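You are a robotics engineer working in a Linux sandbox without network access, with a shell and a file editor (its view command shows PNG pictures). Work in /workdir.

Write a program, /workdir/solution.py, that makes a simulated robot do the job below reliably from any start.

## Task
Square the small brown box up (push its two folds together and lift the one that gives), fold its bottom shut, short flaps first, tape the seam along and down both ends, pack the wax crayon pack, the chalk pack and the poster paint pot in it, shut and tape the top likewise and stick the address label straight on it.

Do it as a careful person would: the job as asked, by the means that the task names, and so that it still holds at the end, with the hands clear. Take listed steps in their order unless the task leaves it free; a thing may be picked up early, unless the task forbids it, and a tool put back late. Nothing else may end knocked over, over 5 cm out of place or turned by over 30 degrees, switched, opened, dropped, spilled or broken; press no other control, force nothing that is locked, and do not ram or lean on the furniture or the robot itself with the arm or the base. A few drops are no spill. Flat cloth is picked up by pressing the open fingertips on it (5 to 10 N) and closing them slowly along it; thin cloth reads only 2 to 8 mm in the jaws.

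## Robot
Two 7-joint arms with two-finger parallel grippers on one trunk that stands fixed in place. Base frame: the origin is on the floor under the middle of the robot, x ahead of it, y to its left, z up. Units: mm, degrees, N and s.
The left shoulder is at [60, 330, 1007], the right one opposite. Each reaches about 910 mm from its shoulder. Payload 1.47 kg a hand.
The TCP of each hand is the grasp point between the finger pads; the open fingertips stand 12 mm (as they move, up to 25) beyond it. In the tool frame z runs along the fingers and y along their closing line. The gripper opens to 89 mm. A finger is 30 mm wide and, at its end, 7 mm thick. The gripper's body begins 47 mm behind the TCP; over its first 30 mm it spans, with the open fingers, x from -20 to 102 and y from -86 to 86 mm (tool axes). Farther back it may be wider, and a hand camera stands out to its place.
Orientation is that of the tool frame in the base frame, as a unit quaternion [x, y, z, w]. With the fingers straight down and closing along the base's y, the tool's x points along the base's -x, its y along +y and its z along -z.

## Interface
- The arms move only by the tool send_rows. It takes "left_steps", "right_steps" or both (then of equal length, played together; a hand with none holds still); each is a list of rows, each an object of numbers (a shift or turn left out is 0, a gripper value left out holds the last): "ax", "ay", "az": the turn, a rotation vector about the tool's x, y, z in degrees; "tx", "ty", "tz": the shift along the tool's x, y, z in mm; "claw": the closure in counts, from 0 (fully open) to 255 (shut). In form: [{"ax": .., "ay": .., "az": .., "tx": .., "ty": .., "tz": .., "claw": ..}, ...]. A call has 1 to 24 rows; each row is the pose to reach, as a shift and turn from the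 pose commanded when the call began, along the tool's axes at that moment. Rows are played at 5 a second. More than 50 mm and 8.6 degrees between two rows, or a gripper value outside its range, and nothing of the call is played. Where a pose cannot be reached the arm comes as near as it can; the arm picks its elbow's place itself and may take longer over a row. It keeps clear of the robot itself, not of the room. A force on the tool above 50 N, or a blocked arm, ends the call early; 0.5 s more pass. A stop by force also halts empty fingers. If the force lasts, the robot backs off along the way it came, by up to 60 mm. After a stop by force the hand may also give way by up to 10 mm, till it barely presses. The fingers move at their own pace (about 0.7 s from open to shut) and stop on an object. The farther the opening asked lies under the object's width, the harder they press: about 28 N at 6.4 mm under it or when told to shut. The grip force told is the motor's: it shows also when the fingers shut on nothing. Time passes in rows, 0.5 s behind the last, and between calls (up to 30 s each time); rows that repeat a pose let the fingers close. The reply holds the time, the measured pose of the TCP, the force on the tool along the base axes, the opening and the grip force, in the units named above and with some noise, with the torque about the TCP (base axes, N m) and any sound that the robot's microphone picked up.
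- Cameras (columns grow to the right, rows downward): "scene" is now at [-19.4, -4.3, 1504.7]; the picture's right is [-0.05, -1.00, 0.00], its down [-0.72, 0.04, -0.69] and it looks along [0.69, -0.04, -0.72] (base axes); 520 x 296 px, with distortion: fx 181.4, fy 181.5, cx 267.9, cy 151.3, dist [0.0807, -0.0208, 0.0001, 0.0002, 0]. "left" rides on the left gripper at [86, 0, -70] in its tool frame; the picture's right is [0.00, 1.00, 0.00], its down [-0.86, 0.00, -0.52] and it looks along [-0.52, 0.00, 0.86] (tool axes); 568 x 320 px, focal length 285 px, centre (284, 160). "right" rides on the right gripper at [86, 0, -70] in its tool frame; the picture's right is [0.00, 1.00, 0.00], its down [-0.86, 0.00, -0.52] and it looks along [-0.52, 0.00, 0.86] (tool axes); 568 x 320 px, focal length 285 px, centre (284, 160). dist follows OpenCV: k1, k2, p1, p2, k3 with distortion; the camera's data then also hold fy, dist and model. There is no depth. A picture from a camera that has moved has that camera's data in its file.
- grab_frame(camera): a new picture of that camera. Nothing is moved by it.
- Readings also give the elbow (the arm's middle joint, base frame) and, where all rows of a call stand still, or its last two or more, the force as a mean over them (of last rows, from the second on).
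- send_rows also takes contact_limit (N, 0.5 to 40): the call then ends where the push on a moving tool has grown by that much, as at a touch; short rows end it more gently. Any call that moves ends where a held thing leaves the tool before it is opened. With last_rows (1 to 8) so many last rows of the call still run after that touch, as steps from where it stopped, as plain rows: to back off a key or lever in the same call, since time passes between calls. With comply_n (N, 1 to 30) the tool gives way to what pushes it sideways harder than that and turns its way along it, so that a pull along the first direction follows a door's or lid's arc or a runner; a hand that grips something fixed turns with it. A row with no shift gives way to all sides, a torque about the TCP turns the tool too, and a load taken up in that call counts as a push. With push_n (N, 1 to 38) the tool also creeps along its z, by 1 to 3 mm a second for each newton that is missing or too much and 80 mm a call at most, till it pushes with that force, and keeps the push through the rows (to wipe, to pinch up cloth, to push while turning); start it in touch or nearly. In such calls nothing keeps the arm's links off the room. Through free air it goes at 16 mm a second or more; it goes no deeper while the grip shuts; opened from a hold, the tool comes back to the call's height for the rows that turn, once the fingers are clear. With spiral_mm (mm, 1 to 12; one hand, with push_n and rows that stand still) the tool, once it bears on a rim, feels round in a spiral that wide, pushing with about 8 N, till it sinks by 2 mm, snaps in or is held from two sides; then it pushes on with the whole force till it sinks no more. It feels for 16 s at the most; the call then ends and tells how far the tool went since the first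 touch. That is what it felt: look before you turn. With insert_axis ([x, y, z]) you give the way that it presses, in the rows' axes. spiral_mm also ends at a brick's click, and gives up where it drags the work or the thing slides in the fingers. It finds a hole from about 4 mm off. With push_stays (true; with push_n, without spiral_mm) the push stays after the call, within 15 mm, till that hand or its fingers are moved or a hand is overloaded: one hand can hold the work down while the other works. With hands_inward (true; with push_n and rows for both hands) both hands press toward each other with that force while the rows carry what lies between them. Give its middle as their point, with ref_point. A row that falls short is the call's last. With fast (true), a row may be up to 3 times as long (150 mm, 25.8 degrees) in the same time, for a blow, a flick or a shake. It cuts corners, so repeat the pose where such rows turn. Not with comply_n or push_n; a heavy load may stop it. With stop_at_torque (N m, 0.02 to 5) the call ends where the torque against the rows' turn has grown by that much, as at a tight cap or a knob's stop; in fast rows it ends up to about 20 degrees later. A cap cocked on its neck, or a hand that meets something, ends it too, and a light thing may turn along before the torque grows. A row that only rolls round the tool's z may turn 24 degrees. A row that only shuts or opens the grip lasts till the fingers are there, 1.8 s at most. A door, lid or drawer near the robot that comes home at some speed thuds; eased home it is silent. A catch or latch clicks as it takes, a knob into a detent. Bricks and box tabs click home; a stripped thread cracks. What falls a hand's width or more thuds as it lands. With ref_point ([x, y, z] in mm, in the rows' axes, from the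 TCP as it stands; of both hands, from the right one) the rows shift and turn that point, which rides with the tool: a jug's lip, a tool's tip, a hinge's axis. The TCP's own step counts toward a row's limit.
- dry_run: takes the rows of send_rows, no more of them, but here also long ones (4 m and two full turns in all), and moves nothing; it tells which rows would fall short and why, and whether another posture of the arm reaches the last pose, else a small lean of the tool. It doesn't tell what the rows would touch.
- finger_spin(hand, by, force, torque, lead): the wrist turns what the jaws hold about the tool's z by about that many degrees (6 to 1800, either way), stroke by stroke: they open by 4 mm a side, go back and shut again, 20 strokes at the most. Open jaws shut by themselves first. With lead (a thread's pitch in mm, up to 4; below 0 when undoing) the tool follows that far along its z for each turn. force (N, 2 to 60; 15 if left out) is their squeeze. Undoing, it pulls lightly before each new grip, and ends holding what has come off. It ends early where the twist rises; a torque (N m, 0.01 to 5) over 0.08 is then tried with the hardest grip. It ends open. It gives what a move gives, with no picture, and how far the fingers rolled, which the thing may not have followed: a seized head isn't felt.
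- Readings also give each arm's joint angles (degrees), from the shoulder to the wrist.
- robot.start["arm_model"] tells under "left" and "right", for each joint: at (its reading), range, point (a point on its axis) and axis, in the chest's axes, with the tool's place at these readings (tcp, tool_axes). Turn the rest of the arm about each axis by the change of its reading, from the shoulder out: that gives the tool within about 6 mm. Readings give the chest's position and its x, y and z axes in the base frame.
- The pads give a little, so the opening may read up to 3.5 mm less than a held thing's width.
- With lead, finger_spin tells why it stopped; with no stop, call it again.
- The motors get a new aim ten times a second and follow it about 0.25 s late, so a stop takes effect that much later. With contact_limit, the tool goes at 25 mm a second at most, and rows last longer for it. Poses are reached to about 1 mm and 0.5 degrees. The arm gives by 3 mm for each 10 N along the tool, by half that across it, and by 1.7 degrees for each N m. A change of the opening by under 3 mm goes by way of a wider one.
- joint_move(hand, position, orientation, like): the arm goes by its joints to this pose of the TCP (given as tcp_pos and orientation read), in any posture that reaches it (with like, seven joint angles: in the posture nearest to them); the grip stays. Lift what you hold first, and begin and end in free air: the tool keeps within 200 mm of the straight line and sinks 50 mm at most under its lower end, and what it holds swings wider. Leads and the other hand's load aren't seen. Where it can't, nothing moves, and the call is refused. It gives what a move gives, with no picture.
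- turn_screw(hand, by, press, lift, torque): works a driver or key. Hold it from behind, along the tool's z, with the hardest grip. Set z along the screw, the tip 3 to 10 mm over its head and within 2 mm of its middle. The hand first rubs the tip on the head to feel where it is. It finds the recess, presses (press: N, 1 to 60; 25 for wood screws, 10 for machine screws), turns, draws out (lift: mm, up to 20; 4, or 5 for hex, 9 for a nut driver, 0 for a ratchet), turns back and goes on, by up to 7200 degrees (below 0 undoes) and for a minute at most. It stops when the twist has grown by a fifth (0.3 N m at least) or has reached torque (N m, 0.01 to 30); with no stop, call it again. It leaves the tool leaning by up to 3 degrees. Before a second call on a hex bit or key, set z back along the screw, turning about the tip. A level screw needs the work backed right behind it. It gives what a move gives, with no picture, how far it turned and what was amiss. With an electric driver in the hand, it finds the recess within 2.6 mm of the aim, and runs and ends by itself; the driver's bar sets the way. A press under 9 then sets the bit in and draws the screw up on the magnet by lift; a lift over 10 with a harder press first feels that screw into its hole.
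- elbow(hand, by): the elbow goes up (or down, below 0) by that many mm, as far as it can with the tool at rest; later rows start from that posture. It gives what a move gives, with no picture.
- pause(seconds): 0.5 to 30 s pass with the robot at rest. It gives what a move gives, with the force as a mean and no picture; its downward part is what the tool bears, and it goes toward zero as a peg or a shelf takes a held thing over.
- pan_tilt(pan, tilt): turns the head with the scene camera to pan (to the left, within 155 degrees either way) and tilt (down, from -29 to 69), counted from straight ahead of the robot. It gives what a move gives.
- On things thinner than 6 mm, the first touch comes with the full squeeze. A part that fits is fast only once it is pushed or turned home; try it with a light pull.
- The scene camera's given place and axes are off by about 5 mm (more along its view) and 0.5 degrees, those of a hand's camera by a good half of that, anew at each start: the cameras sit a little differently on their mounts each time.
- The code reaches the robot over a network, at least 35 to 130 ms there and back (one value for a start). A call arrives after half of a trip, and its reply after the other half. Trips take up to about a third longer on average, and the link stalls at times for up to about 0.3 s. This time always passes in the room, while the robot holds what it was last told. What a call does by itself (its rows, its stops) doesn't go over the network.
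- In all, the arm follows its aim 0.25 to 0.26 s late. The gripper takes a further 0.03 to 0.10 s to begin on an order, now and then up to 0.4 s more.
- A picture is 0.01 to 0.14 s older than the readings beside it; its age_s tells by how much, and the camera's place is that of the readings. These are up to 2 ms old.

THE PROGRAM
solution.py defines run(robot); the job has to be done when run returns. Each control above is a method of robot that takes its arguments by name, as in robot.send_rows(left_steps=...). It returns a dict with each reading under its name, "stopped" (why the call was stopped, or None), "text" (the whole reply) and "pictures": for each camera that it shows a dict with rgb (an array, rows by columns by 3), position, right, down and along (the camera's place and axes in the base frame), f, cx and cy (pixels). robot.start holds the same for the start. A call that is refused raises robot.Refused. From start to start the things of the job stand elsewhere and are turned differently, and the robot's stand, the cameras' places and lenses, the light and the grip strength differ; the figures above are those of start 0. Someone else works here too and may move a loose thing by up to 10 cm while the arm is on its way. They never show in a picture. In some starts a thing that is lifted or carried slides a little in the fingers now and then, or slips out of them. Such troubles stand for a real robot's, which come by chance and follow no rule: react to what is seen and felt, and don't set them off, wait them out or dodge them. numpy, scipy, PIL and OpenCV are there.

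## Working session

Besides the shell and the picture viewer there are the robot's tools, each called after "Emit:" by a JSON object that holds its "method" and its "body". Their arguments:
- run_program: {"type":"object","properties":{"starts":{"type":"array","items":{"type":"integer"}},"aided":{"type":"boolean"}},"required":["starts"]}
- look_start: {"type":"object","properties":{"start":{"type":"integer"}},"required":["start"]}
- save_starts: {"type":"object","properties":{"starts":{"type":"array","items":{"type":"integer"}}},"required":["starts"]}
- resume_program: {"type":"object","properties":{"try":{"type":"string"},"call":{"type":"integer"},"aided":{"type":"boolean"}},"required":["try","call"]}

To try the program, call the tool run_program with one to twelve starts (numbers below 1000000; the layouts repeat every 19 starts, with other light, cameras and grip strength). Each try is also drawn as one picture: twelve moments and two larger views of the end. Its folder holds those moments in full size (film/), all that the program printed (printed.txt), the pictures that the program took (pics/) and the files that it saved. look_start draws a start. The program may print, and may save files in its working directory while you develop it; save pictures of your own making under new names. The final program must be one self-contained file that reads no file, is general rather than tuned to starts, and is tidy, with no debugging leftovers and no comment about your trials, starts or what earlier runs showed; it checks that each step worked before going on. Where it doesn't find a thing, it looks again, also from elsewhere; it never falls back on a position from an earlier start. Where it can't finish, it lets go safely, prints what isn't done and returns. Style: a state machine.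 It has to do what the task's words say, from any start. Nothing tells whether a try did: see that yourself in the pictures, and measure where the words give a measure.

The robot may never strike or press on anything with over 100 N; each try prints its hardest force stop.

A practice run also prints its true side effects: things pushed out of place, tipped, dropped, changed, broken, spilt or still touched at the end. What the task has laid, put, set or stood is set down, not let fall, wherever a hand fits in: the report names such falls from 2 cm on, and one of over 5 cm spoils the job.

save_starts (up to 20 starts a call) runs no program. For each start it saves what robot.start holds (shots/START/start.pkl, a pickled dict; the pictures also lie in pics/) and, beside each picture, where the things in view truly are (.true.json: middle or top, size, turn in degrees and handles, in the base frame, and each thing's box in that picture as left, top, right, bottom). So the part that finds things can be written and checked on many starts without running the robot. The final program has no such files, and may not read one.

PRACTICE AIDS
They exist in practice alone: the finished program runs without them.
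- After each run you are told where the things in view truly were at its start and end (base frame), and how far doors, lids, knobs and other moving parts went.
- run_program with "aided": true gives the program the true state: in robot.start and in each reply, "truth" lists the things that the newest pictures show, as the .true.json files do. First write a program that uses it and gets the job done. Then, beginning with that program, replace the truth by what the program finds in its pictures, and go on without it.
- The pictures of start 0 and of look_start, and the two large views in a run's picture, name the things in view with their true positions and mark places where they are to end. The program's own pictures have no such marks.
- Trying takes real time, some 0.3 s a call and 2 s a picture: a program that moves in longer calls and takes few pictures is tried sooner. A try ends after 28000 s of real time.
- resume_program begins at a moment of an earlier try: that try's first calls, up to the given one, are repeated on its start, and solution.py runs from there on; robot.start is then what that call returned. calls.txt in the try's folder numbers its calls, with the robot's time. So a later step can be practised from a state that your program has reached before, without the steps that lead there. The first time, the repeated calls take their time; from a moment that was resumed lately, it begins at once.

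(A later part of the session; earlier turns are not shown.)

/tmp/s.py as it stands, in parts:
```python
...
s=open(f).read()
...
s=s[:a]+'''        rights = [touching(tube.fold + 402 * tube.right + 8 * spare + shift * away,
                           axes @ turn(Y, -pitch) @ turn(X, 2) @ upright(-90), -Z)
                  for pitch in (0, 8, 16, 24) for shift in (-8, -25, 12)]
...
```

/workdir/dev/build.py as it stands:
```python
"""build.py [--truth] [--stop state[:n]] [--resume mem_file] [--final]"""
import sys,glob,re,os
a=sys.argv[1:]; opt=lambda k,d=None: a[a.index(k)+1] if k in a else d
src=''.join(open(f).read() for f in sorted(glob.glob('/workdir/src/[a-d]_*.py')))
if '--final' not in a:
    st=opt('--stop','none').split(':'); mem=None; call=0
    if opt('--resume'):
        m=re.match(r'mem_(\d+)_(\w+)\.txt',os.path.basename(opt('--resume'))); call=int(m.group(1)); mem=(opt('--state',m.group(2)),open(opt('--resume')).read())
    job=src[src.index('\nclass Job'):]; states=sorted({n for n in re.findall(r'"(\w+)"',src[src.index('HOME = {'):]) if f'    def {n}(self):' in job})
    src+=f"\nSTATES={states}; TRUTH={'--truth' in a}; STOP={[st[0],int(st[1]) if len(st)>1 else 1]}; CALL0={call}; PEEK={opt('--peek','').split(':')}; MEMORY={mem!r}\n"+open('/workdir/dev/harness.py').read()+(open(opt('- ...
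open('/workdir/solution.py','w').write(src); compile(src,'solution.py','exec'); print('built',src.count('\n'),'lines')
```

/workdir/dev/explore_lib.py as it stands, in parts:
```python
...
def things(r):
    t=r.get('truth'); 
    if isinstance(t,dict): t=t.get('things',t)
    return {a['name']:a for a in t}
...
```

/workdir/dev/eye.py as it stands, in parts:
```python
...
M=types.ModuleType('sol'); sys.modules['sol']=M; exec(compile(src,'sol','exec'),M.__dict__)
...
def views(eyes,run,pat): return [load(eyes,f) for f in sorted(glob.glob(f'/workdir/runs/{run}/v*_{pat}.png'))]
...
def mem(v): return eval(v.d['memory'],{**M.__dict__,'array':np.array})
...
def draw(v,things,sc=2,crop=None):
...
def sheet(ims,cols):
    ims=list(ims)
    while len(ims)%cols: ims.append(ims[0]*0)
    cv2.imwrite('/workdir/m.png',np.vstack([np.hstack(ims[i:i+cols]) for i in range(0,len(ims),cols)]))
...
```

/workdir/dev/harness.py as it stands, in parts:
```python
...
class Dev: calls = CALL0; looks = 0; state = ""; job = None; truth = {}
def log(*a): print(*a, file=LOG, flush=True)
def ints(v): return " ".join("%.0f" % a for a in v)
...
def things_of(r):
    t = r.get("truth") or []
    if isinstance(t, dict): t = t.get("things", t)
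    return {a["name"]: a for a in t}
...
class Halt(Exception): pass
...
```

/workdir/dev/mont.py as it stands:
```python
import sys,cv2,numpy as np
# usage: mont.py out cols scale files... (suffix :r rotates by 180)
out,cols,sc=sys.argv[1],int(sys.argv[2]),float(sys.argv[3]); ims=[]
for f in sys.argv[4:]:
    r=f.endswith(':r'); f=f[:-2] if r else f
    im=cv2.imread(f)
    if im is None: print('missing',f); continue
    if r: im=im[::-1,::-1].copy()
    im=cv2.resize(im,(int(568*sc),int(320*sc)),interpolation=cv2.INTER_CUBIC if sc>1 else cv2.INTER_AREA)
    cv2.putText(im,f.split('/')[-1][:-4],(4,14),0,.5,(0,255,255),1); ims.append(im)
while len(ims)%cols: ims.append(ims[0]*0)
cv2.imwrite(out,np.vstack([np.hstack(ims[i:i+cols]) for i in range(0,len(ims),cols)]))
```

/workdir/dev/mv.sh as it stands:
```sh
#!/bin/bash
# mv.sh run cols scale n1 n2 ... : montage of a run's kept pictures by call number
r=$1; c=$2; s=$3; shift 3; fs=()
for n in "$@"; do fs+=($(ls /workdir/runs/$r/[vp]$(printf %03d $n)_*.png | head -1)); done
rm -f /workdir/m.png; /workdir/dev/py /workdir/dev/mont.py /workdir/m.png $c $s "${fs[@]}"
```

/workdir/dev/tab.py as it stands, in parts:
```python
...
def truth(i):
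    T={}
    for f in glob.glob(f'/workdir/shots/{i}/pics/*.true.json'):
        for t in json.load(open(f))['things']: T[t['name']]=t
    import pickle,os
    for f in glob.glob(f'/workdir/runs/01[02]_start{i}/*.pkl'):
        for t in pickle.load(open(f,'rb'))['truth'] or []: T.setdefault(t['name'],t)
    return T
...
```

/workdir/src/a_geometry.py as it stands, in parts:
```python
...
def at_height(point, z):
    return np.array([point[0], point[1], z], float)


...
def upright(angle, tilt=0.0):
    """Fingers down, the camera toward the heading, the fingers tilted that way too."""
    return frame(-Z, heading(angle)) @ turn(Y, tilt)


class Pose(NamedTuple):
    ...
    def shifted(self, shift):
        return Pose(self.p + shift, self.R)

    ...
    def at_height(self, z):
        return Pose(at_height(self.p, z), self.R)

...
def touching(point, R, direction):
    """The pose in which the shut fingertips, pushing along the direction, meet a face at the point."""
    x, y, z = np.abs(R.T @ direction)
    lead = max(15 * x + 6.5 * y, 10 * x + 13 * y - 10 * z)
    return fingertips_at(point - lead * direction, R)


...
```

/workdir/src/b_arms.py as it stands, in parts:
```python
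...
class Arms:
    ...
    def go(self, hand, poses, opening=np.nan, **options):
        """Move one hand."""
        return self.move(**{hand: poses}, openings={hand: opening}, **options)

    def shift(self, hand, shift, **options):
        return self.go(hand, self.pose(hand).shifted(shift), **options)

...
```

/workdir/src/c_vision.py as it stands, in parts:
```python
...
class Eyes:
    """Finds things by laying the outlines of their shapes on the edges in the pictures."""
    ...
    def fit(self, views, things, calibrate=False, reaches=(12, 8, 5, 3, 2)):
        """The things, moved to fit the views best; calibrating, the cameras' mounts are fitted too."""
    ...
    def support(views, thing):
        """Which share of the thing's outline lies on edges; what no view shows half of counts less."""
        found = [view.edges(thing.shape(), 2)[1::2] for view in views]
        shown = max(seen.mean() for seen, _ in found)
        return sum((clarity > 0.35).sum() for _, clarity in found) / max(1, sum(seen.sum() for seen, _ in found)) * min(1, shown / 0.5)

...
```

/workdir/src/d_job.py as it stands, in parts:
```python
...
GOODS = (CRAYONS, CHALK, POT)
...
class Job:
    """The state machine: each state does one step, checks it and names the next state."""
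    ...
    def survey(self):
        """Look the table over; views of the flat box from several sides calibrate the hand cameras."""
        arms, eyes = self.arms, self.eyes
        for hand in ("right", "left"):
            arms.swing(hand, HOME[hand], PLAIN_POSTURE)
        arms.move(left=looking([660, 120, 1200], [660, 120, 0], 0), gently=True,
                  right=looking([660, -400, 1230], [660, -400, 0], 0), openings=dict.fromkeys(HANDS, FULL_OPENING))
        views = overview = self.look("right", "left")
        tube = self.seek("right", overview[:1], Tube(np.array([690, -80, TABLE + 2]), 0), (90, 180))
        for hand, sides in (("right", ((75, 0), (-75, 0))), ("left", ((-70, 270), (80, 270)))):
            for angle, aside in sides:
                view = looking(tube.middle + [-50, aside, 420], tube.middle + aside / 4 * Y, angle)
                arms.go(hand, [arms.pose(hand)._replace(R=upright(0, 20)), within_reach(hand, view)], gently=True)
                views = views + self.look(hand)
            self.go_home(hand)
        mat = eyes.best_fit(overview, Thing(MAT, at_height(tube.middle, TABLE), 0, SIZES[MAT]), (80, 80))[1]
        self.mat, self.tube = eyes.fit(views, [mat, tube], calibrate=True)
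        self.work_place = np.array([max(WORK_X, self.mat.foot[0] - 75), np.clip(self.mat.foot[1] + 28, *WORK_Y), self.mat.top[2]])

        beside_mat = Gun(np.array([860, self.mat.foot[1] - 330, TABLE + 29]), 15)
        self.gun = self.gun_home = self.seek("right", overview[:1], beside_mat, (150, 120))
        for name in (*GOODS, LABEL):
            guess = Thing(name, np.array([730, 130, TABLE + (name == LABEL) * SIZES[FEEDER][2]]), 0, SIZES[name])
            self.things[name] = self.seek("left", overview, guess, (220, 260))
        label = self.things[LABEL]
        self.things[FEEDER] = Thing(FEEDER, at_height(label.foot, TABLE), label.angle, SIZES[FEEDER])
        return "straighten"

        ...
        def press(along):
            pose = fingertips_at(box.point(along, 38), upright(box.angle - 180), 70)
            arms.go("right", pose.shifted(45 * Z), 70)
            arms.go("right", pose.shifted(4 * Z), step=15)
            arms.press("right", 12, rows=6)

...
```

```bash
cd /workdir; grep "EXP" $(ls -d runs/* | tail -1)/log.txt | sed -E 's/([0-9]\.[0-9])[0-9]+/\1/g' | tr '\n' ' ' | sed 's/EXP err/\nerr/g'
```

```text
err 2.9 -0.7 EXP (10, 0, 2.5, 2, 2) 6N 2.0>2.0 6N 2.0>2.0 6N 2.0>2.0 6N 2.0>2.0 7N 2.0>2.0 5.9 0.4 EXP   after 2.0 
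err 2.9 0.1 EXP (10, 0, 2.5, 2, 4) 9N 2.0>2.0 15N 2.0>2.0 9N 2.0>2.0 11N 2.0>2.0 11N 2.0>2.0 5.4 0.9 EXP   after 2.0 
err 3.2 0.2 EXP (10, 0, 2.5, 2, 6) 9N 2.0>2.0 11N 2.0>2.0 10N 2.0>2.0 10N 2.0>2.0 10N 2.0>2.0 5.4 0.6 EXP   after 2.0 
err -2.2 0.0 EXP (10, 0, 2.5, 2, 7.5) 10N 2.0>2.0 15N 2.0>7.6 then -2 -29 4 8.8 -2.3 18.6 EXP   after 2.0 
err 0.2 0.2 EXP (10, 0, 0, 2, 4) 10N 2.0>2.0 14N 2.0>2.0 19N 2.1>7.7 then -2 -28 3 8.3 0.1 17.6 EXP   after 2.0 
err 0.2 -0.0 EXP (10, 0, 0, 2, 6) 10N 2.0>2.0 15N 2.1>7.5 then -2 -29 3 8.7 0.3 18.4 EXP   after 2.0 
err 0.1 0.1 EXP (10, 0, 0, -3, 6) 10N 2.0>2.0 14N 2.0>2.0 19N 2.3>7.9 then -1 -30 3 8.6 0.0 18.1 EXP   after 2.0 
err 0.0 1.7 EXP (10, 0, 2.5, -3, 6) 9N 2.0>2.0 12N 2.0>2.0 16N 2.0>2.0 23N 2.0>2.0 29N 2.0>2.0 0.2 3.4 EXP   after 2.0 
err 0.4 0.2 EXP (10, 0, 0, 2, 9) 10N 2.0>2.0 15N 2.0>2.0 20N 2.4>8.0 then -1 -28 2 8.7 0.4 18.8 EXP   after 2.0 
```

```bash
cd /workdir; cat > dev/x2.py <<'E'

def straighten(self):
    arms = self.arms; Dev.state = "straighten"
    def pos(n): t = things_of(arms.readings).get(n); return (t["centre"], t["yaw"], t["tilt"]) if t else None
    for name in GOODS:
        good = self.things[name]
        for tilt, way, force in ((0, -X, 3), (30, X, 3), (30, -X, 8)):
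            R = upright(0, tilt)
            p = touching(good.top, R, -Z)
            arms.go("left", p.shifted(90 * Z), 0, gently=True); arms.go("left", p.shifted(6 * Z))
            arms.press("left", force); a = pos(name); f0 = arms.force("left")
            arms.go("left", arms.aim["left"].shifted(14 * way), step=4, loaded=True); f = arms.force("left")
            arms.shift("left", 40 * Z); b = pos(name)
            log("EXP", name, tilt, ints(way), force, "F", f0, f, a, "->", b)
            if b: good = replace(good, foot=at_height(b[0], 730))
        arms.shift("left", 80 * Z)
    raise Halt()
Job.straighten = straighten
E
dev/py dev/build.py --resume runs/047_start20/mem_019_straighten.txt --extra dev/x2.py; dev/mv.sh 047_start23 3 1 381 383 375 ; ls runs/047_start23 | grep check
```

```text
built 1592 lines
mem_143_check_tape.txt
mem_371_check_tape.txt
v145_check_tape_l.pkl
v145_check_tape_l.png
v146_check_tape_r.pkl
v146_check_tape_r.png
v148_check_tape_r.pkl
v148_check_tape_r.png
v373_check_tape_l.pkl
v373_check_tape_l.png
v374_check_tape_r.pkl
v374_check_tape_r.png
v376_check_tape_r.pkl
v376_check_tape_r.pngls: cannot access '/workdir/runs/047_start23/[vp]375_*.png': No such file or directory
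```

Emit:
{"method": "resume_program", "body": {"try": "047_start20", "call": 19, "aided": true}}

```text
start 20: the program ran to its end; ended at 123 s after 48 calls; force stops 0; side effects: none; picture: runs/055_start20/film.png
truly, at the start (base frame, mm): small brown box middle [656.0, -293.0, 734.0], turned -93.0 degrees; wax crayon pack middle [592.0, -68.0, 741.0], turned 75.0 degrees; small brown box inside top [612.0, -290.0, 810.0], turned -93.0 degrees; chalk pack middle [578.0, 50.0, 748.0], turned -8.0 degrees; poster paint pot middle [554.0, 138.0, 758.0], turned -7.0 degrees; address label middle [806.0, -21.0, 805.0], turned -72.0 degrees; small brown box left bottom flap middle [574.0, -253.0, 740.0], turned to 0.0 degrees (shut 90.0, open 0.0); small brown box front bottom flap middle [568.0, -288.0, 734.0], turned to 0.0 degrees (shut 90.0, open 0.0); small brown box back bottom flap middle [560.0, -438.0, 743.0], turned to 0.0 degrees (shut 90.0, open 0.0)
truly, at the end (base frame, mm): small brown box middle [656.0, -293.0, 734.0], turned -93.0 degrees; wax crayon pack middle [625.0, -88.0, 741.0], turned 75.0 degrees; small brown box inside top [612.0, -290.0, 810.0], turned -93.0 degrees; chalk pack middle [577.0, 48.0, 748.0], turned -7.0 degrees; poster paint pot middle [559.0, 136.0, 758.0], turned -7.0 degrees; address label middle [806.0, -21.0, 805.0], turned -72.0 degrees; small brown box back bottom flap middle [560.0, -438.0, 743.0], turned to 0.0 degrees (shut 90.0, open 0.0); label feeder middle [807.0, -21.0, 767.0], turned -72.0 degrees; small brown box back wall middle [648.0, -443.0, 743.0], turned to 178.0 degrees (shut 90.0, open 0.0); small brown box front bottom flap middle [568.0, -288.0, 734.0], turned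 to 0.0 degrees (shut 90.0, open 0.0); small brown box left bottom flap middle [574.0, -253.0, 740.0], turned to 0.0 degrees (shut 90.0, open 0.0); small brown box back top flap middle [737.0, -447.0, 743.0], turned to 0.0 degrees (shut 90.0, open 0.0); small yellow t-shirt middle [731.0, 460.0, 737.0]; small brown box left wall middle [658.0, -258.0, 740.0], turned to 2.0 degrees (shut 90.0, open 0.0); red tape gun middle [703.0, -668.0, 759.0], turned 11.0 degrees
truly, parts that move: small brown box left bottom flap turns from 90 (shut) to 0 (open) degrees: 0 at the start, 0 to 0 on the way, 0 at the end; small brown box front bottom flap turns from 90 (shut) to 0 (open) degrees: 0 at the start, 0 to 0 on the way, 0 at the end; small brown box back bottom flap turns from 90 (shut) to 0 (open) degrees: 0 at the start, 0 to 0 on the way, 0 at the end; small brown box back wall turns from 90 (shut) to 0 (open) degrees: 178 at the start, 178 to 178 on the way, 178 at the end; small brown box back top flap turns from 90 (shut) to 0 (open) degrees: 0 at the start, 0 to 0 on the way, 0 at the end; small brown box left wall turns from 90 (shut) to 0 (open) degrees: 2 at the start, 2 to 2 on the way, 2 at the end; small brown box front top flap turns from 90 (shut) to 0 (open) degrees: 0 at the start, 0 to 0 on the way, 0 at the end; small brown box left top flap turns from 90 (shut) to 0 (open) degrees: 0 at the start, 0 to 0 on the way, 0 at the end
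HALT straighten 67
```

```bash
cd /workdir; grep "EXP" $(ls -d runs/* | tail -1)/log.txt; dev/mv.sh 047_start23 3 0.95 381 383 148 376 145 373
```

```text
EXP wax crayon pack 0 -1 -0 -0 3 F [-0.3  0.8  3.2] [2.  0.4 2.6] ([641.0, -86.0, 741.0], 76.0, 0) -> ([628.0, -87.0, 741.0], 76.0, 0)
EXP wax crayon pack 30 1 0 0 3 F [-2.5  1.6  2.5] [-0.9  0.3  3.3] ([628.0, -87.0, 741.0], 76.0, 0) -> ([639.0, -87.0, 741.0], 76.0, 0)
EXP wax crayon pack 30 -1 -0 -0 8 F [-2.1  2.8  8.3] [ 1.7 -0.6  5.9] ([640.0, -88.0, 741.0], 76.0, 0) -> ([625.0, -88.0, 741.0], 75.0, 0)
EXP chalk pack 0 -1 -0 -0 3 F [-1.3  0.9  4.1] [2.4 0.7 3. ] ([578.0, 50.0, 748.0], -8.0, 0) -> ([567.0, 49.0, 748.0], -8.0, 0)
EXP chalk pack 30 1 0 0 3 F [-1.8  0.5  3.3] [-2.2  0.   6.6] ([567.0, 49.0, 748.0], -8.0, 0) -> ([580.0, 48.0, 748.0], -7.0, 0)
EXP chalk pack 30 -1 -0 -0 8 F [-2.   1.   7.9] [1.4 2.5 9.8] ([580.0, 48.0, 748.0], -7.0, 0) -> ([577.0, 48.0, 748.0], -7.0, 0)
EXP poster paint pot 0 -1 -0 -0 3 F [-0.5 -0.4  3.2] [1.2 0.4 3. ] ([554.0, 137.0, 758.0], -7.0, 0) -> ([541.0, 137.0, 758.0], -7.0, 0)
EXP poster paint pot 30 1 0 0 3 F [ 0.8 -0.2  3.5] [-1.3  0.1  4. ] ([541.0, 137.0, 758.0], -7.0, 0) -> ([555.0, 137.0, 758.0], -7.0, 0)
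EXP poster paint pot 30 -1 -0 -0 8 F [-2.9  0.3  9.1] [-0.1  0.2  7.6] ([556.0, 137.0, 758.0], -7.0, 0) -> ([559.0, 136.0, 758.0], -7.0, 0)
```

View /workdir/m.png

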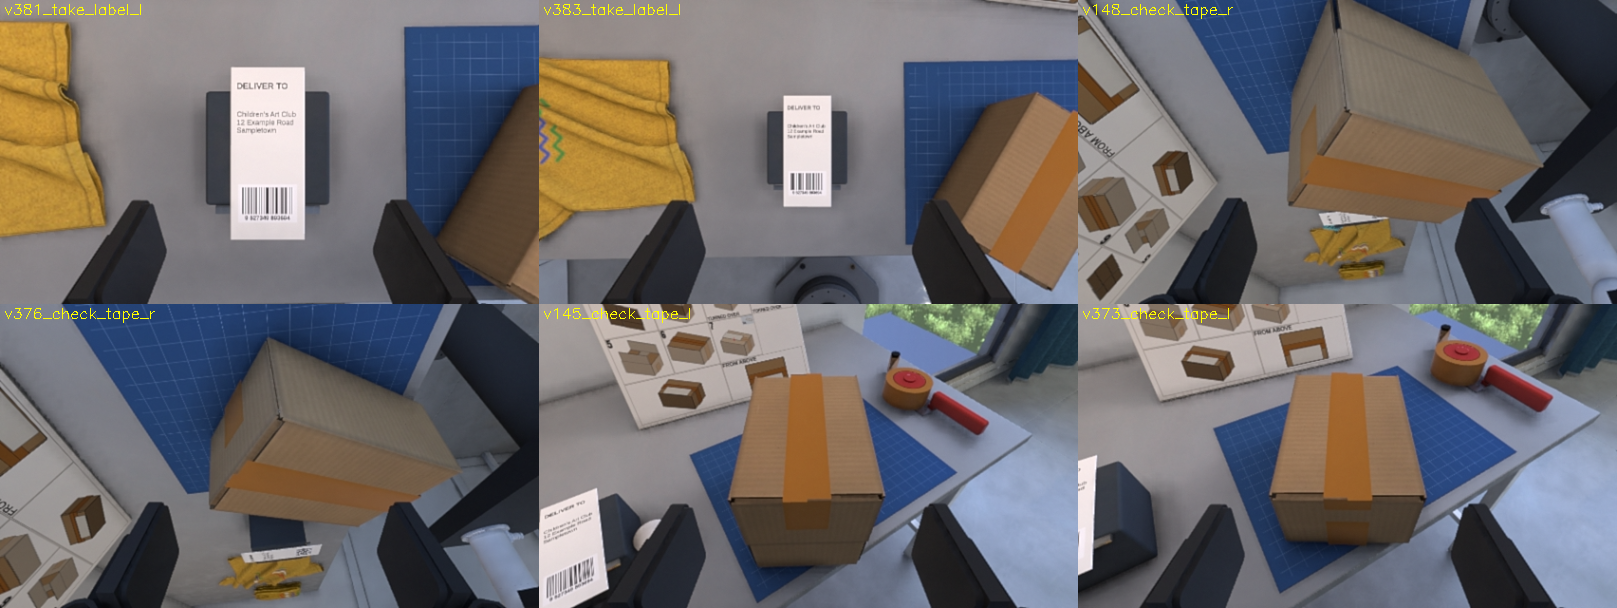

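```bash
cd /workdir; cat > dev/f5.py <<'E'
from eye import *
run='047_start23'
e=M.Eyes(); vs=views(e,run,'take_label_l'); m=mem(vs[0]); e.mounts[:]=m['mounts']
lab=m['job']['things'][M.LABEL]; r=e.fit(vs[:1],[lab])[0]; print(vs[0].truth[M.LABEL])
L=[164.,70.,805.]
class Lab:
    SPREAD=(30,30,20,5,5,5)
    def __init__(s,t): s.t=t
    def varied(s,x,y,a,l,w,z): return Lab(M.replace(s.t.varied(x,y,a),size=(s.t.size[0]+l,s.t.size[1]+w,0),foot=s.t.foot+[x,y,z]))
    def shape(s): return s.t.shape()
q=e.fit(vs,[Lab(lab)])[0]; print(q.t, e.support(vs[:1],q))
ims=[draw(vs[0],[r],2,True)]
for f,c in (('v145_check_tape_l',(284,210)),('v373_check_tape_l',(284,210)),('v148_check_tape_r',(250,160)),('v376_check_tape_r',(250,140)),('v146_check_tape_r',(284,160))):
    im=cv2.imread(f'/workdir/runs/{run}/{f}.png'); w,h=(95,67) if '146' not in f else (142,100); im=cv2.resize(im[c[1]-h:c[1]+h,c[0]-w:c[0]+w],(568,400),interpolation=cv2.INTER_CUBIC); ims.append(np.clip(im*(120/im.mean()),0,255).astype(np.uint8))
sheet(ims,3)
E
dev/py dev/f5.py
```

```text
{'name': 'address label', 'centre': [685.0, 70.0, 805.0], 'size': [70.0, 164.0, 0.0], 'yaw': -91.0, 'tilt': 0, 'foot_top_z': [804.0, 806.0]}
Thing(name='address label', foot=array([685.7,  69.8, 804.8]), angle=np.float64(-0.8657005941380747), size=(np.float64(166.97700610662852), np.float64(72.64460171917698), 0)) 1.0
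```

View /workdir/m.png

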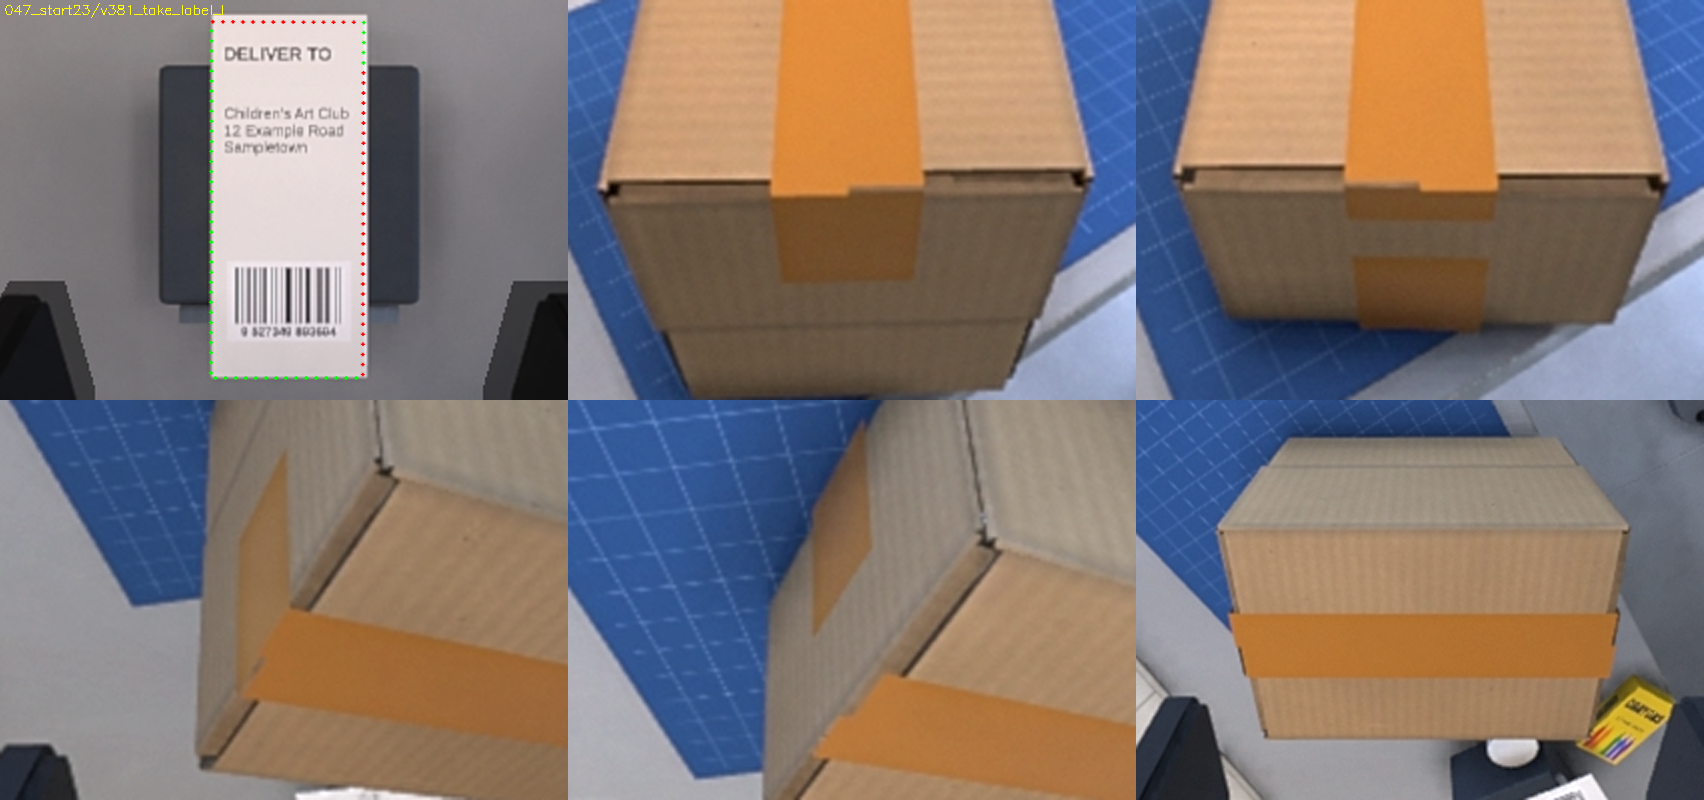

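```bash
cd /workdir; wc -l src/*.py dev/*.py; cat src/a_geometry.py
```

```text
   415 src/a_geometry.py
   148 src/b_arms.py
   187 src/c_vision.py
   720 src/d_job.py
    11 dev/build.py
     7 dev/cache.py
    20 dev/e1.py
    18 dev/e10.py
    19 dev/e11.py
    15 dev/e12.py
    23 dev/e13.py
    25 dev/e14.py
    23 dev/e15.py
    20 dev/e16.py
    22 dev/e17.py
    25 dev/e18.py
    25 dev/e19.py
    17 dev/e2.py
    25 dev/e20.py
    22 dev/e21.py
    26 dev/e22.py
    27 dev/e23.py
    25 dev/e24.py
    18 dev/e25.py
    27 dev/e3.py
    16 dev/e4.py
    15 dev/e5.py
    10 dev/e6.py
    15 dev/e7.py
    33 dev/e8.py
    29 dev/e9.py
   183 dev/explore_lib.py
    55 dev/eye.py
     6 dev/f1.py
    15 dev/f2.py
    28 dev/f3.py
     2 dev/f4.py
    15 dev/f5.py
    34 dev/fitctl.py
    24 dev/g.py
    27 dev/hand.py
   102 dev/harness.py
    21 dev/ikscan.py
    38 dev/kin.py
     6 dev/load.py
   145 dev/mock.py
    12 dev/mont.py
    47 dev/scan.py
     6 dev/sub.py
    30 dev/tab.py
    25 dev/vis.py
    38 dev/x1.py
    18 dev/x2.py
  2905 total
"""Square up, tape, fill, shut and label a small cardboard box with two arms.

The job is a state machine (class Job). Arms moves the hands, Eyes finds the things in the
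pictures of the two hand cameras. Units: mm, degrees and N, in the robot's base frame.
"""
import functools
import itertools
import re
from collections import Counter
from dataclasses import dataclass, field, replace
from typing import NamedTuple

import cv2
import numpy as np
from scipy.optimize import least_squares
from scipy.spatial.transform import Rotation

HANDS = ("left", "right")
X, Y, Z = np.eye(3)


class Trouble(Exception):
    """A step did not work out."""


def need(condition, complaint):
    if not condition:
        raise Trouble(complaint)


# ---------------------------------------------------------------- geometry

def sin(angle):
    return np.sin(np.radians(angle))


def cos(angle):
    return np.cos(np.radians(angle))


def wrap(angle, period=360.0):
    return (angle + period / 2) % period - period / 2


def norm(vector):
    return float(np.linalg.norm(vector))


def unit(vector):
    return np.asarray(vector, float) / norm(vector)


def heading(angle):
    return np.array([cos(angle), sin(angle), 0.0])


def bearing(vector):
    return float(np.degrees(np.arctan2(vector[1], vector[0])))


def at_height(point, z):
    return np.array([point[0], point[1], z], float)


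def turn(axis, angle):
    return Rotation.from_rotvec(unit(axis) * np.radians(angle)).as_matrix()


def frame(z, x):
    """Tool axes: fingers along z, the camera's side as near to x as can be."""
    z = unit(z)
    x = unit(x - z * (x @ z))
    return np.column_stack([x, np.cross(z, x), z])


def upright(angle, tilt=0.0):
    """Fingers down, the camera toward the heading, the fingers tilted that way too."""
    return frame(-Z, heading(angle)) @ turn(Y, tilt)


class Pose(NamedTuple):
    p: np.ndarray
    R: np.ndarray

    def shifted(self, shift):
        return Pose(self.p + shift, self.R)

    def backed(self, distance):
        return self.shifted(-distance * self.R[:, 2])

    def at_height(self, z):
        return Pose(at_height(self.p, z), self.R)

    def turn_to(self, other):
        return Rotation.from_matrix(self.R.T @ other.R).as_rotvec(degrees=True)

    def toward(self, other, share):
        part = Rotation.from_rotvec(share * self.turn_to(other), degrees=True).as_matrix()
        return Pose(self.p + share * (other.p - self.p), self.R @ part)


# ---------------------------------------------------------------- the robot's shape

FULL_OPENING = 89.0
SHOULDERS = {"left": np.array([60.0, 330.0, 1007.0]), "right": np.array([60.0, -330.0, 1007.0])}
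EASY_SPAN = 622.0
CAMERA_PLACE = np.array([86.0, 0.0, -70.0])
CAMERA_AXES = np.column_stack([Y, unit([-0.856, 0, -0.517]), unit([-0.517, 0, 0.856])])


def span(hand, pose):
    """The shortest distance from shoulder to wrist centre with which the arm gets to the pose."""
    offset = pose.backed(247).p - SHOULDERS[hand]
    along = offset @ pose.R[:, 2]
    return float(np.hypot(np.sqrt(offset @ offset - along ** 2) - 76, along))


def finger_length(opening):
    """How far the fingertips stand beyond the TCP."""
    return float(np.sqrt(57 ** 2 - (opening / 2 - 7) ** 2) - 30.6)


def hand_blocks(opening):
    """The hand as blocks in its tool frame, each given by two opposite corners."""
    tip, half = finger_length(opening), opening / 2
    knuckle = np.interp(opening, [0, 53, FULL_OPENING], [52, 75, 88])
    finger = np.array([[(-15, half, tip - 44), (15, half + 6.5, tip)],
                       [(-10, half + 6.5, tip - 46), (10, half + 13, tip - 10)],
                       [(-14, half + 8, tip - 62), (14, (half + 18 + knuckle) / 2, tip - 46)],
                       [(-14, 10, tip - 88), (14, knuckle, tip - 62)]])
    rest = np.array([[(-22, -52, -100), (32, 52, -47)], [(-55, -20, -120), (-22, 20, -82)],
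                     [(75, -22, -98), (112, 22, -66)], [(-44, -48, -300), (44, 48, -100)]])
    return np.concatenate([finger, finger * [1, -1, 1], rest])


@functools.cache
def hand_points(opening):
    """Points all over the hand, in its tool frame."""
    points = []
    for low, high in hand_blocks(opening):
        counts = np.minimum(np.abs(high - low) // 14 + 2, 7).astype(int)
        points += itertools.product(*map(np.linspace, low, high, counts))
    return np.array(points)


def fingertips_at(point, R, opening=0.0):
    """The pose with the middle between the fingertips at the point."""
    return Pose(np.asarray(point, float), R).backed(finger_length(opening))


def touching(point, R, direction):
    """The pose in which the shut fingertips, pushing along the direction, meet a face at the point."""
    x, y, z = np.abs(R.T @ direction)
    lead = max(15 * x + 6.5 * y, 10 * x + 13 * y - 10 * z)
    return fingertips_at(point - lead * direction, R)


def looking(eye, target, angle):
    """The pose in which the hand's camera, on the hand's side toward the heading, faces a target."""
    along = unit(np.subtract(target, eye))
    right = heading(angle - 90)
    right = unit(right - along * (right @ along))
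    R = np.column_stack([right, np.cross(along, right), along]) @ CAMERA_AXES.T
    return Pose(eye - R @ CAMERA_PLACE, R)


def reachable(hand, poses, spare=0.0):
    """The first of the poses that the arm reaches with ease."""
    pose = next((pose for pose in poses if span(hand, pose) < EASY_SPAN - spare), None)
    need(pose, f"the {hand} hand cannot reach far enough")
    return pose


def within_reach(hand, pose, spare=0.0):
    """The pose, drawn toward the shoulder as far as the arm needs."""
    inward = unit(at_height(SHOULDERS[hand] - pose.p, 0))
    return reachable(hand, (pose.shifted(step * inward) for step in range(0, 900, 5)), spare)


def view_from_above(hand, target, height, angle):
    """A view of the target from that far above it, as nearly straight down as the arm can."""
    inward = unit(at_height(SHOULDERS[hand] - target, 0))
    return reachable(hand, (looking(target + height * Z + step * inward, target, angle) for step in range(0, 900, 15)))


# ---------------------------------------------------------------- the things
# Each kind tells its shape, as convex solids with a tint, how far it may differ from a good
# guess (SPREAD, for each argument of varied) and which turns to try on a poor one (TURNS).

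TABLE = 730.0                           # height of the table top
CARD = 3.5                              # thickness of the cardboard
FLAP = 76.0                             # from a flap's crease to its edge
HALF_LENGTH, HALF_WIDTH = 111.75, 76.75  # from the box's middle to the middles of its walls
TUBE = 253.0                            # from flap edge to flap edge
SHUT_HEIGHT = 105.0                     # of the box with both sides shut
FLOOR = 8.0                             # thickness of the shut bottom
CRAYONS, CHALK, POT = "wax crayon pack", "chalk pack", "poster paint pot"
LABEL, FEEDER, MAT, ROLL = "address label", "label feeder", "mat", "tape roll"
SIZES = {CRAYONS: (95, 55, 22), CHALK: (86, 48, 36), POT: (48, 48, 56),
         LABEL: (164, 70, 0), FEEDER: (118, 120, 75), MAT: (320, 420, 2)}
TINTS = {CRAYONS: "yellow", CHALK: "teal", POT: "white", LABEL: "white", MAT: "blue"}


def rectangle(length, width):
    return np.array([[1, 1, 0], [-1, 1, 0], [-1, -1, 0], [1, -1, 0]]) * [length / 2, width / 2, 0]


def circle(diameter):
    angles = np.arange(0, 360, 15)
    return np.column_stack([cos(angles), sin(angles), 0 * angles]) * diameter / 2


def swept(points, *shifts):
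    """The corners of the solid that the points fill when moved by all mixes of the shifts."""
    for shift in shifts:
        points = np.vstack([points, points + shift])
    return points


def card(middle, half_edge, way):
    """The corners of a piece of cardboard that runs some way from the middle of one edge."""
    through = CARD * unit(np.cross(half_edge, way))
    return swept(middle - half_edge - through / 2, 2 * half_edge, through, way)


@dataclass
class Thing:
    """A block on the table: the middle of its foot, the heading of its length, its size."""
    name: str
    foot: np.ndarray
    angle: float
    size: tuple

    SPREAD = (30, 30, 20)
    TURNS = property(lambda self: (0,) if self.name in (POT, MAT) else range(-84, 96, 12))

    def varied(self, x, y, angle):
        return replace(self, foot=self.foot + [x, y, 0], angle=self.angle + angle)

    def shape(self):
        if self.name == POT:
            return [("white", self.top + circle(self.size[0]))]
        outline = self.foot + rectangle(*self.size[:2]) @ turn(Z, self.angle).T
        return [(TINTS[self.name], swept(outline, self.size[2] * Z))]

    @property
    def middle(self):
        return self.foot

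    @property
    def top(self):
        return self.foot + self.size[2] * Z

    def distance(self, points):
        half = np.array(self.size) / 2
        outside = np.abs((points - self.foot - half[2] * Z) @ turn(Z, self.angle)) - half
        if self.name in (POT, ROLL):
            outside[:, :2] = [[0, -np.inf]] + (np.hypot(*(outside + half)[:, :2].T) - half[0])[:, None]
        gaps = np.linalg.norm(np.maximum(outside, 0), axis=1) + np.minimum(outside.max(axis=1), 0)
        return float(gaps.min())


@dataclass
class Tube:
    """The box on its side: its left fold, the heading of its folds, and how far it is opened."""
    fold: np.ndarray
    angle: float
    opened: float = 2.0

    name = "box"
    SPREAD = property(lambda self: (30, 30, 20, 15 if self.opened > 10 else 0.1))
    TURNS = range(-45, 46, 5)

    def varied(self, x, y, angle, opened=0.0):
        fold = self.middle + [x, y, 0] + 187 * heading(self.angle + angle + 90)
        return Tube(fold, self.angle + angle, self.opened + opened)

    def shape(self):
        away, wall = heading(self.angle), 150 * (cos(self.opened) * self.right + sin(self.opened) * Z)
        return [("brown", swept(self.fold - length / 2 * away + inset * self.right,
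                                length * away, (224 - 2 * inset) * self.right, wall, 2 * CARD * Z))
                for length, inset in ((TUBE - 2 * FLAP, 0), (TUBE, 4))]

    @property
    def right(self):
        return heading(self.angle - 90)

    @property
    def middle(self):
        return self.fold + 187 * self.right


@dataclass
class Box:
    """The standing box. Its seam runs along `along`, from the far end to the near end.

    The upper flaps are "far" and "near" (short), "left" and "right" (long); 90 degrees is shut.
    """
    foot: np.ndarray
    angle: float
    bottom_up: bool
    shear: float = 0.0
    flaps: dict = field(default_factory=lambda: dict.fromkeys(("far", "near", "left", "right"), 0.0))

    name = "box"
    TURNS = range(-30, 31, 6)

    @property
    def SPREAD(self):
        return (30, 30, 10, 8 if self.shear else 2, *(20 if folded < 60 else 1 for folded in self.flaps.values()))

    def varied(self, x, y, angle, shear=0.0, *folds):
        flaps = {**self.flaps, **{flap: self.flaps[flap] + fold for flap, fold in zip(self.flaps, folds)}}
        return Box(self.foot + [x, y, 0], self.angle + angle, self.bottom_up, self.shear + shear, flaps)

    def shape(self):
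        walls, lower_flaps, upper_flaps = [], [], []
        for flap, folded in self.flaps.items():
            crease, inward = self.crease(flap)
            if flap in ("far", "near"):
                half, inward = HALF_WIDTH - CARD / 2, turn(Z, self.shear) @ inward
            else:
                half = HALF_LENGTH - CARD / 2
                crease = crease - (inward @ self.across) * HALF_WIDTH * sin(self.shear) * self.along
            edge, top = np.cross(Z, inward), self.point()[2]
            walls.append(card(at_height(crease, top - 2), half * edge, (4 - SHUT_HEIGHT) * Z))
            lower_flaps.append(card(at_height(crease, self.foot[2] + top - 2 - crease[2]), (half - 3) * edge, FLAP * Z))
            upper_flaps.append(card(crease, (half - 3) * edge, FLAP * (inward * sin(folded) + Z * cos(folded))))
        return [("brown", solid) for solid in [np.vstack(walls), *[np.vstack(lower_flaps)] * self.bottom_up, *upper_flaps]]

    @property
    def middle(self):
        return self.foot

    @property
    def along(self):
        return heading(self.angle + 90)

    @property
    def across(self):
        return heading(self.angle)

    @property
    def height(self):
        return SHUT_HEIGHT + (74 if self.bottom_up else 0)

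    def point(self, along=0.0, across=0.0, up=0.0):
        """A point given from the middle of the shut upper face."""
        return self.foot + along * self.along + across * self.across + (self.height + up) * Z

    def crease(self, flap, offset=0.0):
        """A point on the flap's crease, and the level direction in which the flap shuts."""
        if flap in ("far", "near"):
            side = 1 if flap == "near" else -1
            shift = offset * heading(self.angle + self.shear)
            return self.point(side * HALF_LENGTH, 0, -6) + shift, -side * self.along
        side = 1 if flap == "left" else -1
        return self.point(offset, side * HALF_WIDTH * cos(self.shear), -2), -side * self.across

    def on_flap(self, flap, folded, radius, offset=0.0):
        """A point on the flap's outer face, and the directions out along the flap and into it."""
        crease, inward = self.crease(flap, offset)
        out = inward * sin(folded) + Z * cos(folded)
        into = inward * cos(folded) - Z * sin(folded)
        return crease + radius * out - CARD / 2 * into, out, into

    def leaning(self, along, across, camera):
        """Fingers down, the wrist leaning by these angles, the camera toward a direction."""
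        lean = np.tan(np.radians([along, across]))
        return frame(-Z - lean[0] * self.along - lean[1] * self.across, camera)

    def block(self):
        return Thing("box", self.foot, self.angle + 90, (245, 185, self.height + FLAP))


@dataclass
class Gun:
    """The tape gun on its side: its roller's middle and the heading from handle to roller."""
    roller: np.ndarray
    angle: float

    name = "tape gun"
    SPREAD = (30, 30, 20)
    TURNS = range(-48, 49, 8)

    def varied(self, x, y, angle):
        roller = self.middle + [x, y, 0] + turn(Z, self.angle + angle) @ [140, -40, 0]
        return Gun(roller, self.angle + angle)

    def shape(self):
        handle, hub = self.point(-229.5, 33, -10) + rectangle(132, 20.5) @ turn(Z, self.angle).T, self.point(-106.7, 60, 27)
        return [("red", swept(handle, 25 * Z)), ("orange", swept(hub + circle(107), -54 * Z)), ("hub", hub + circle(75))]

    @property
    def middle(self):
        return self.point(-140, 40)

    def point(self, ahead, aside, up=0.0):
        return self.roller + turn(Z, self.angle) @ [ahead, aside, up]

    @staticmethod
    def grasp(tilt):
        """The hand's pose on the handle, in the gun's own frame."""
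        return Pose(np.array([-178, 33, 1 + min(tilt, 20) / 6]), upright(0, tilt))

    def hand(self, grasp, up=0.0, roll=0.0):
        """The pose of the hand that holds the gun lifted from here and rolled about its length."""
        return Pose(self.point(*grasp.p) + up * Z, turn(Z, self.angle) @ turn(X, roll) @ grasp.R)

    def tilt_needed(self):
        return next((tilt for tilt in (0, 10, 20, 30) if span("right", self.hand(self.grasp(tilt), 25)) < EASY_SPAN), 40)

    def blocks(self):
        return [Thing(ROLL, self.point(-106.7, 60, -29), self.angle, (108, 108, 60)),
                Thing("gun", self.point(-135, 20, -29), self.angle, (310, 70, 50))]
```

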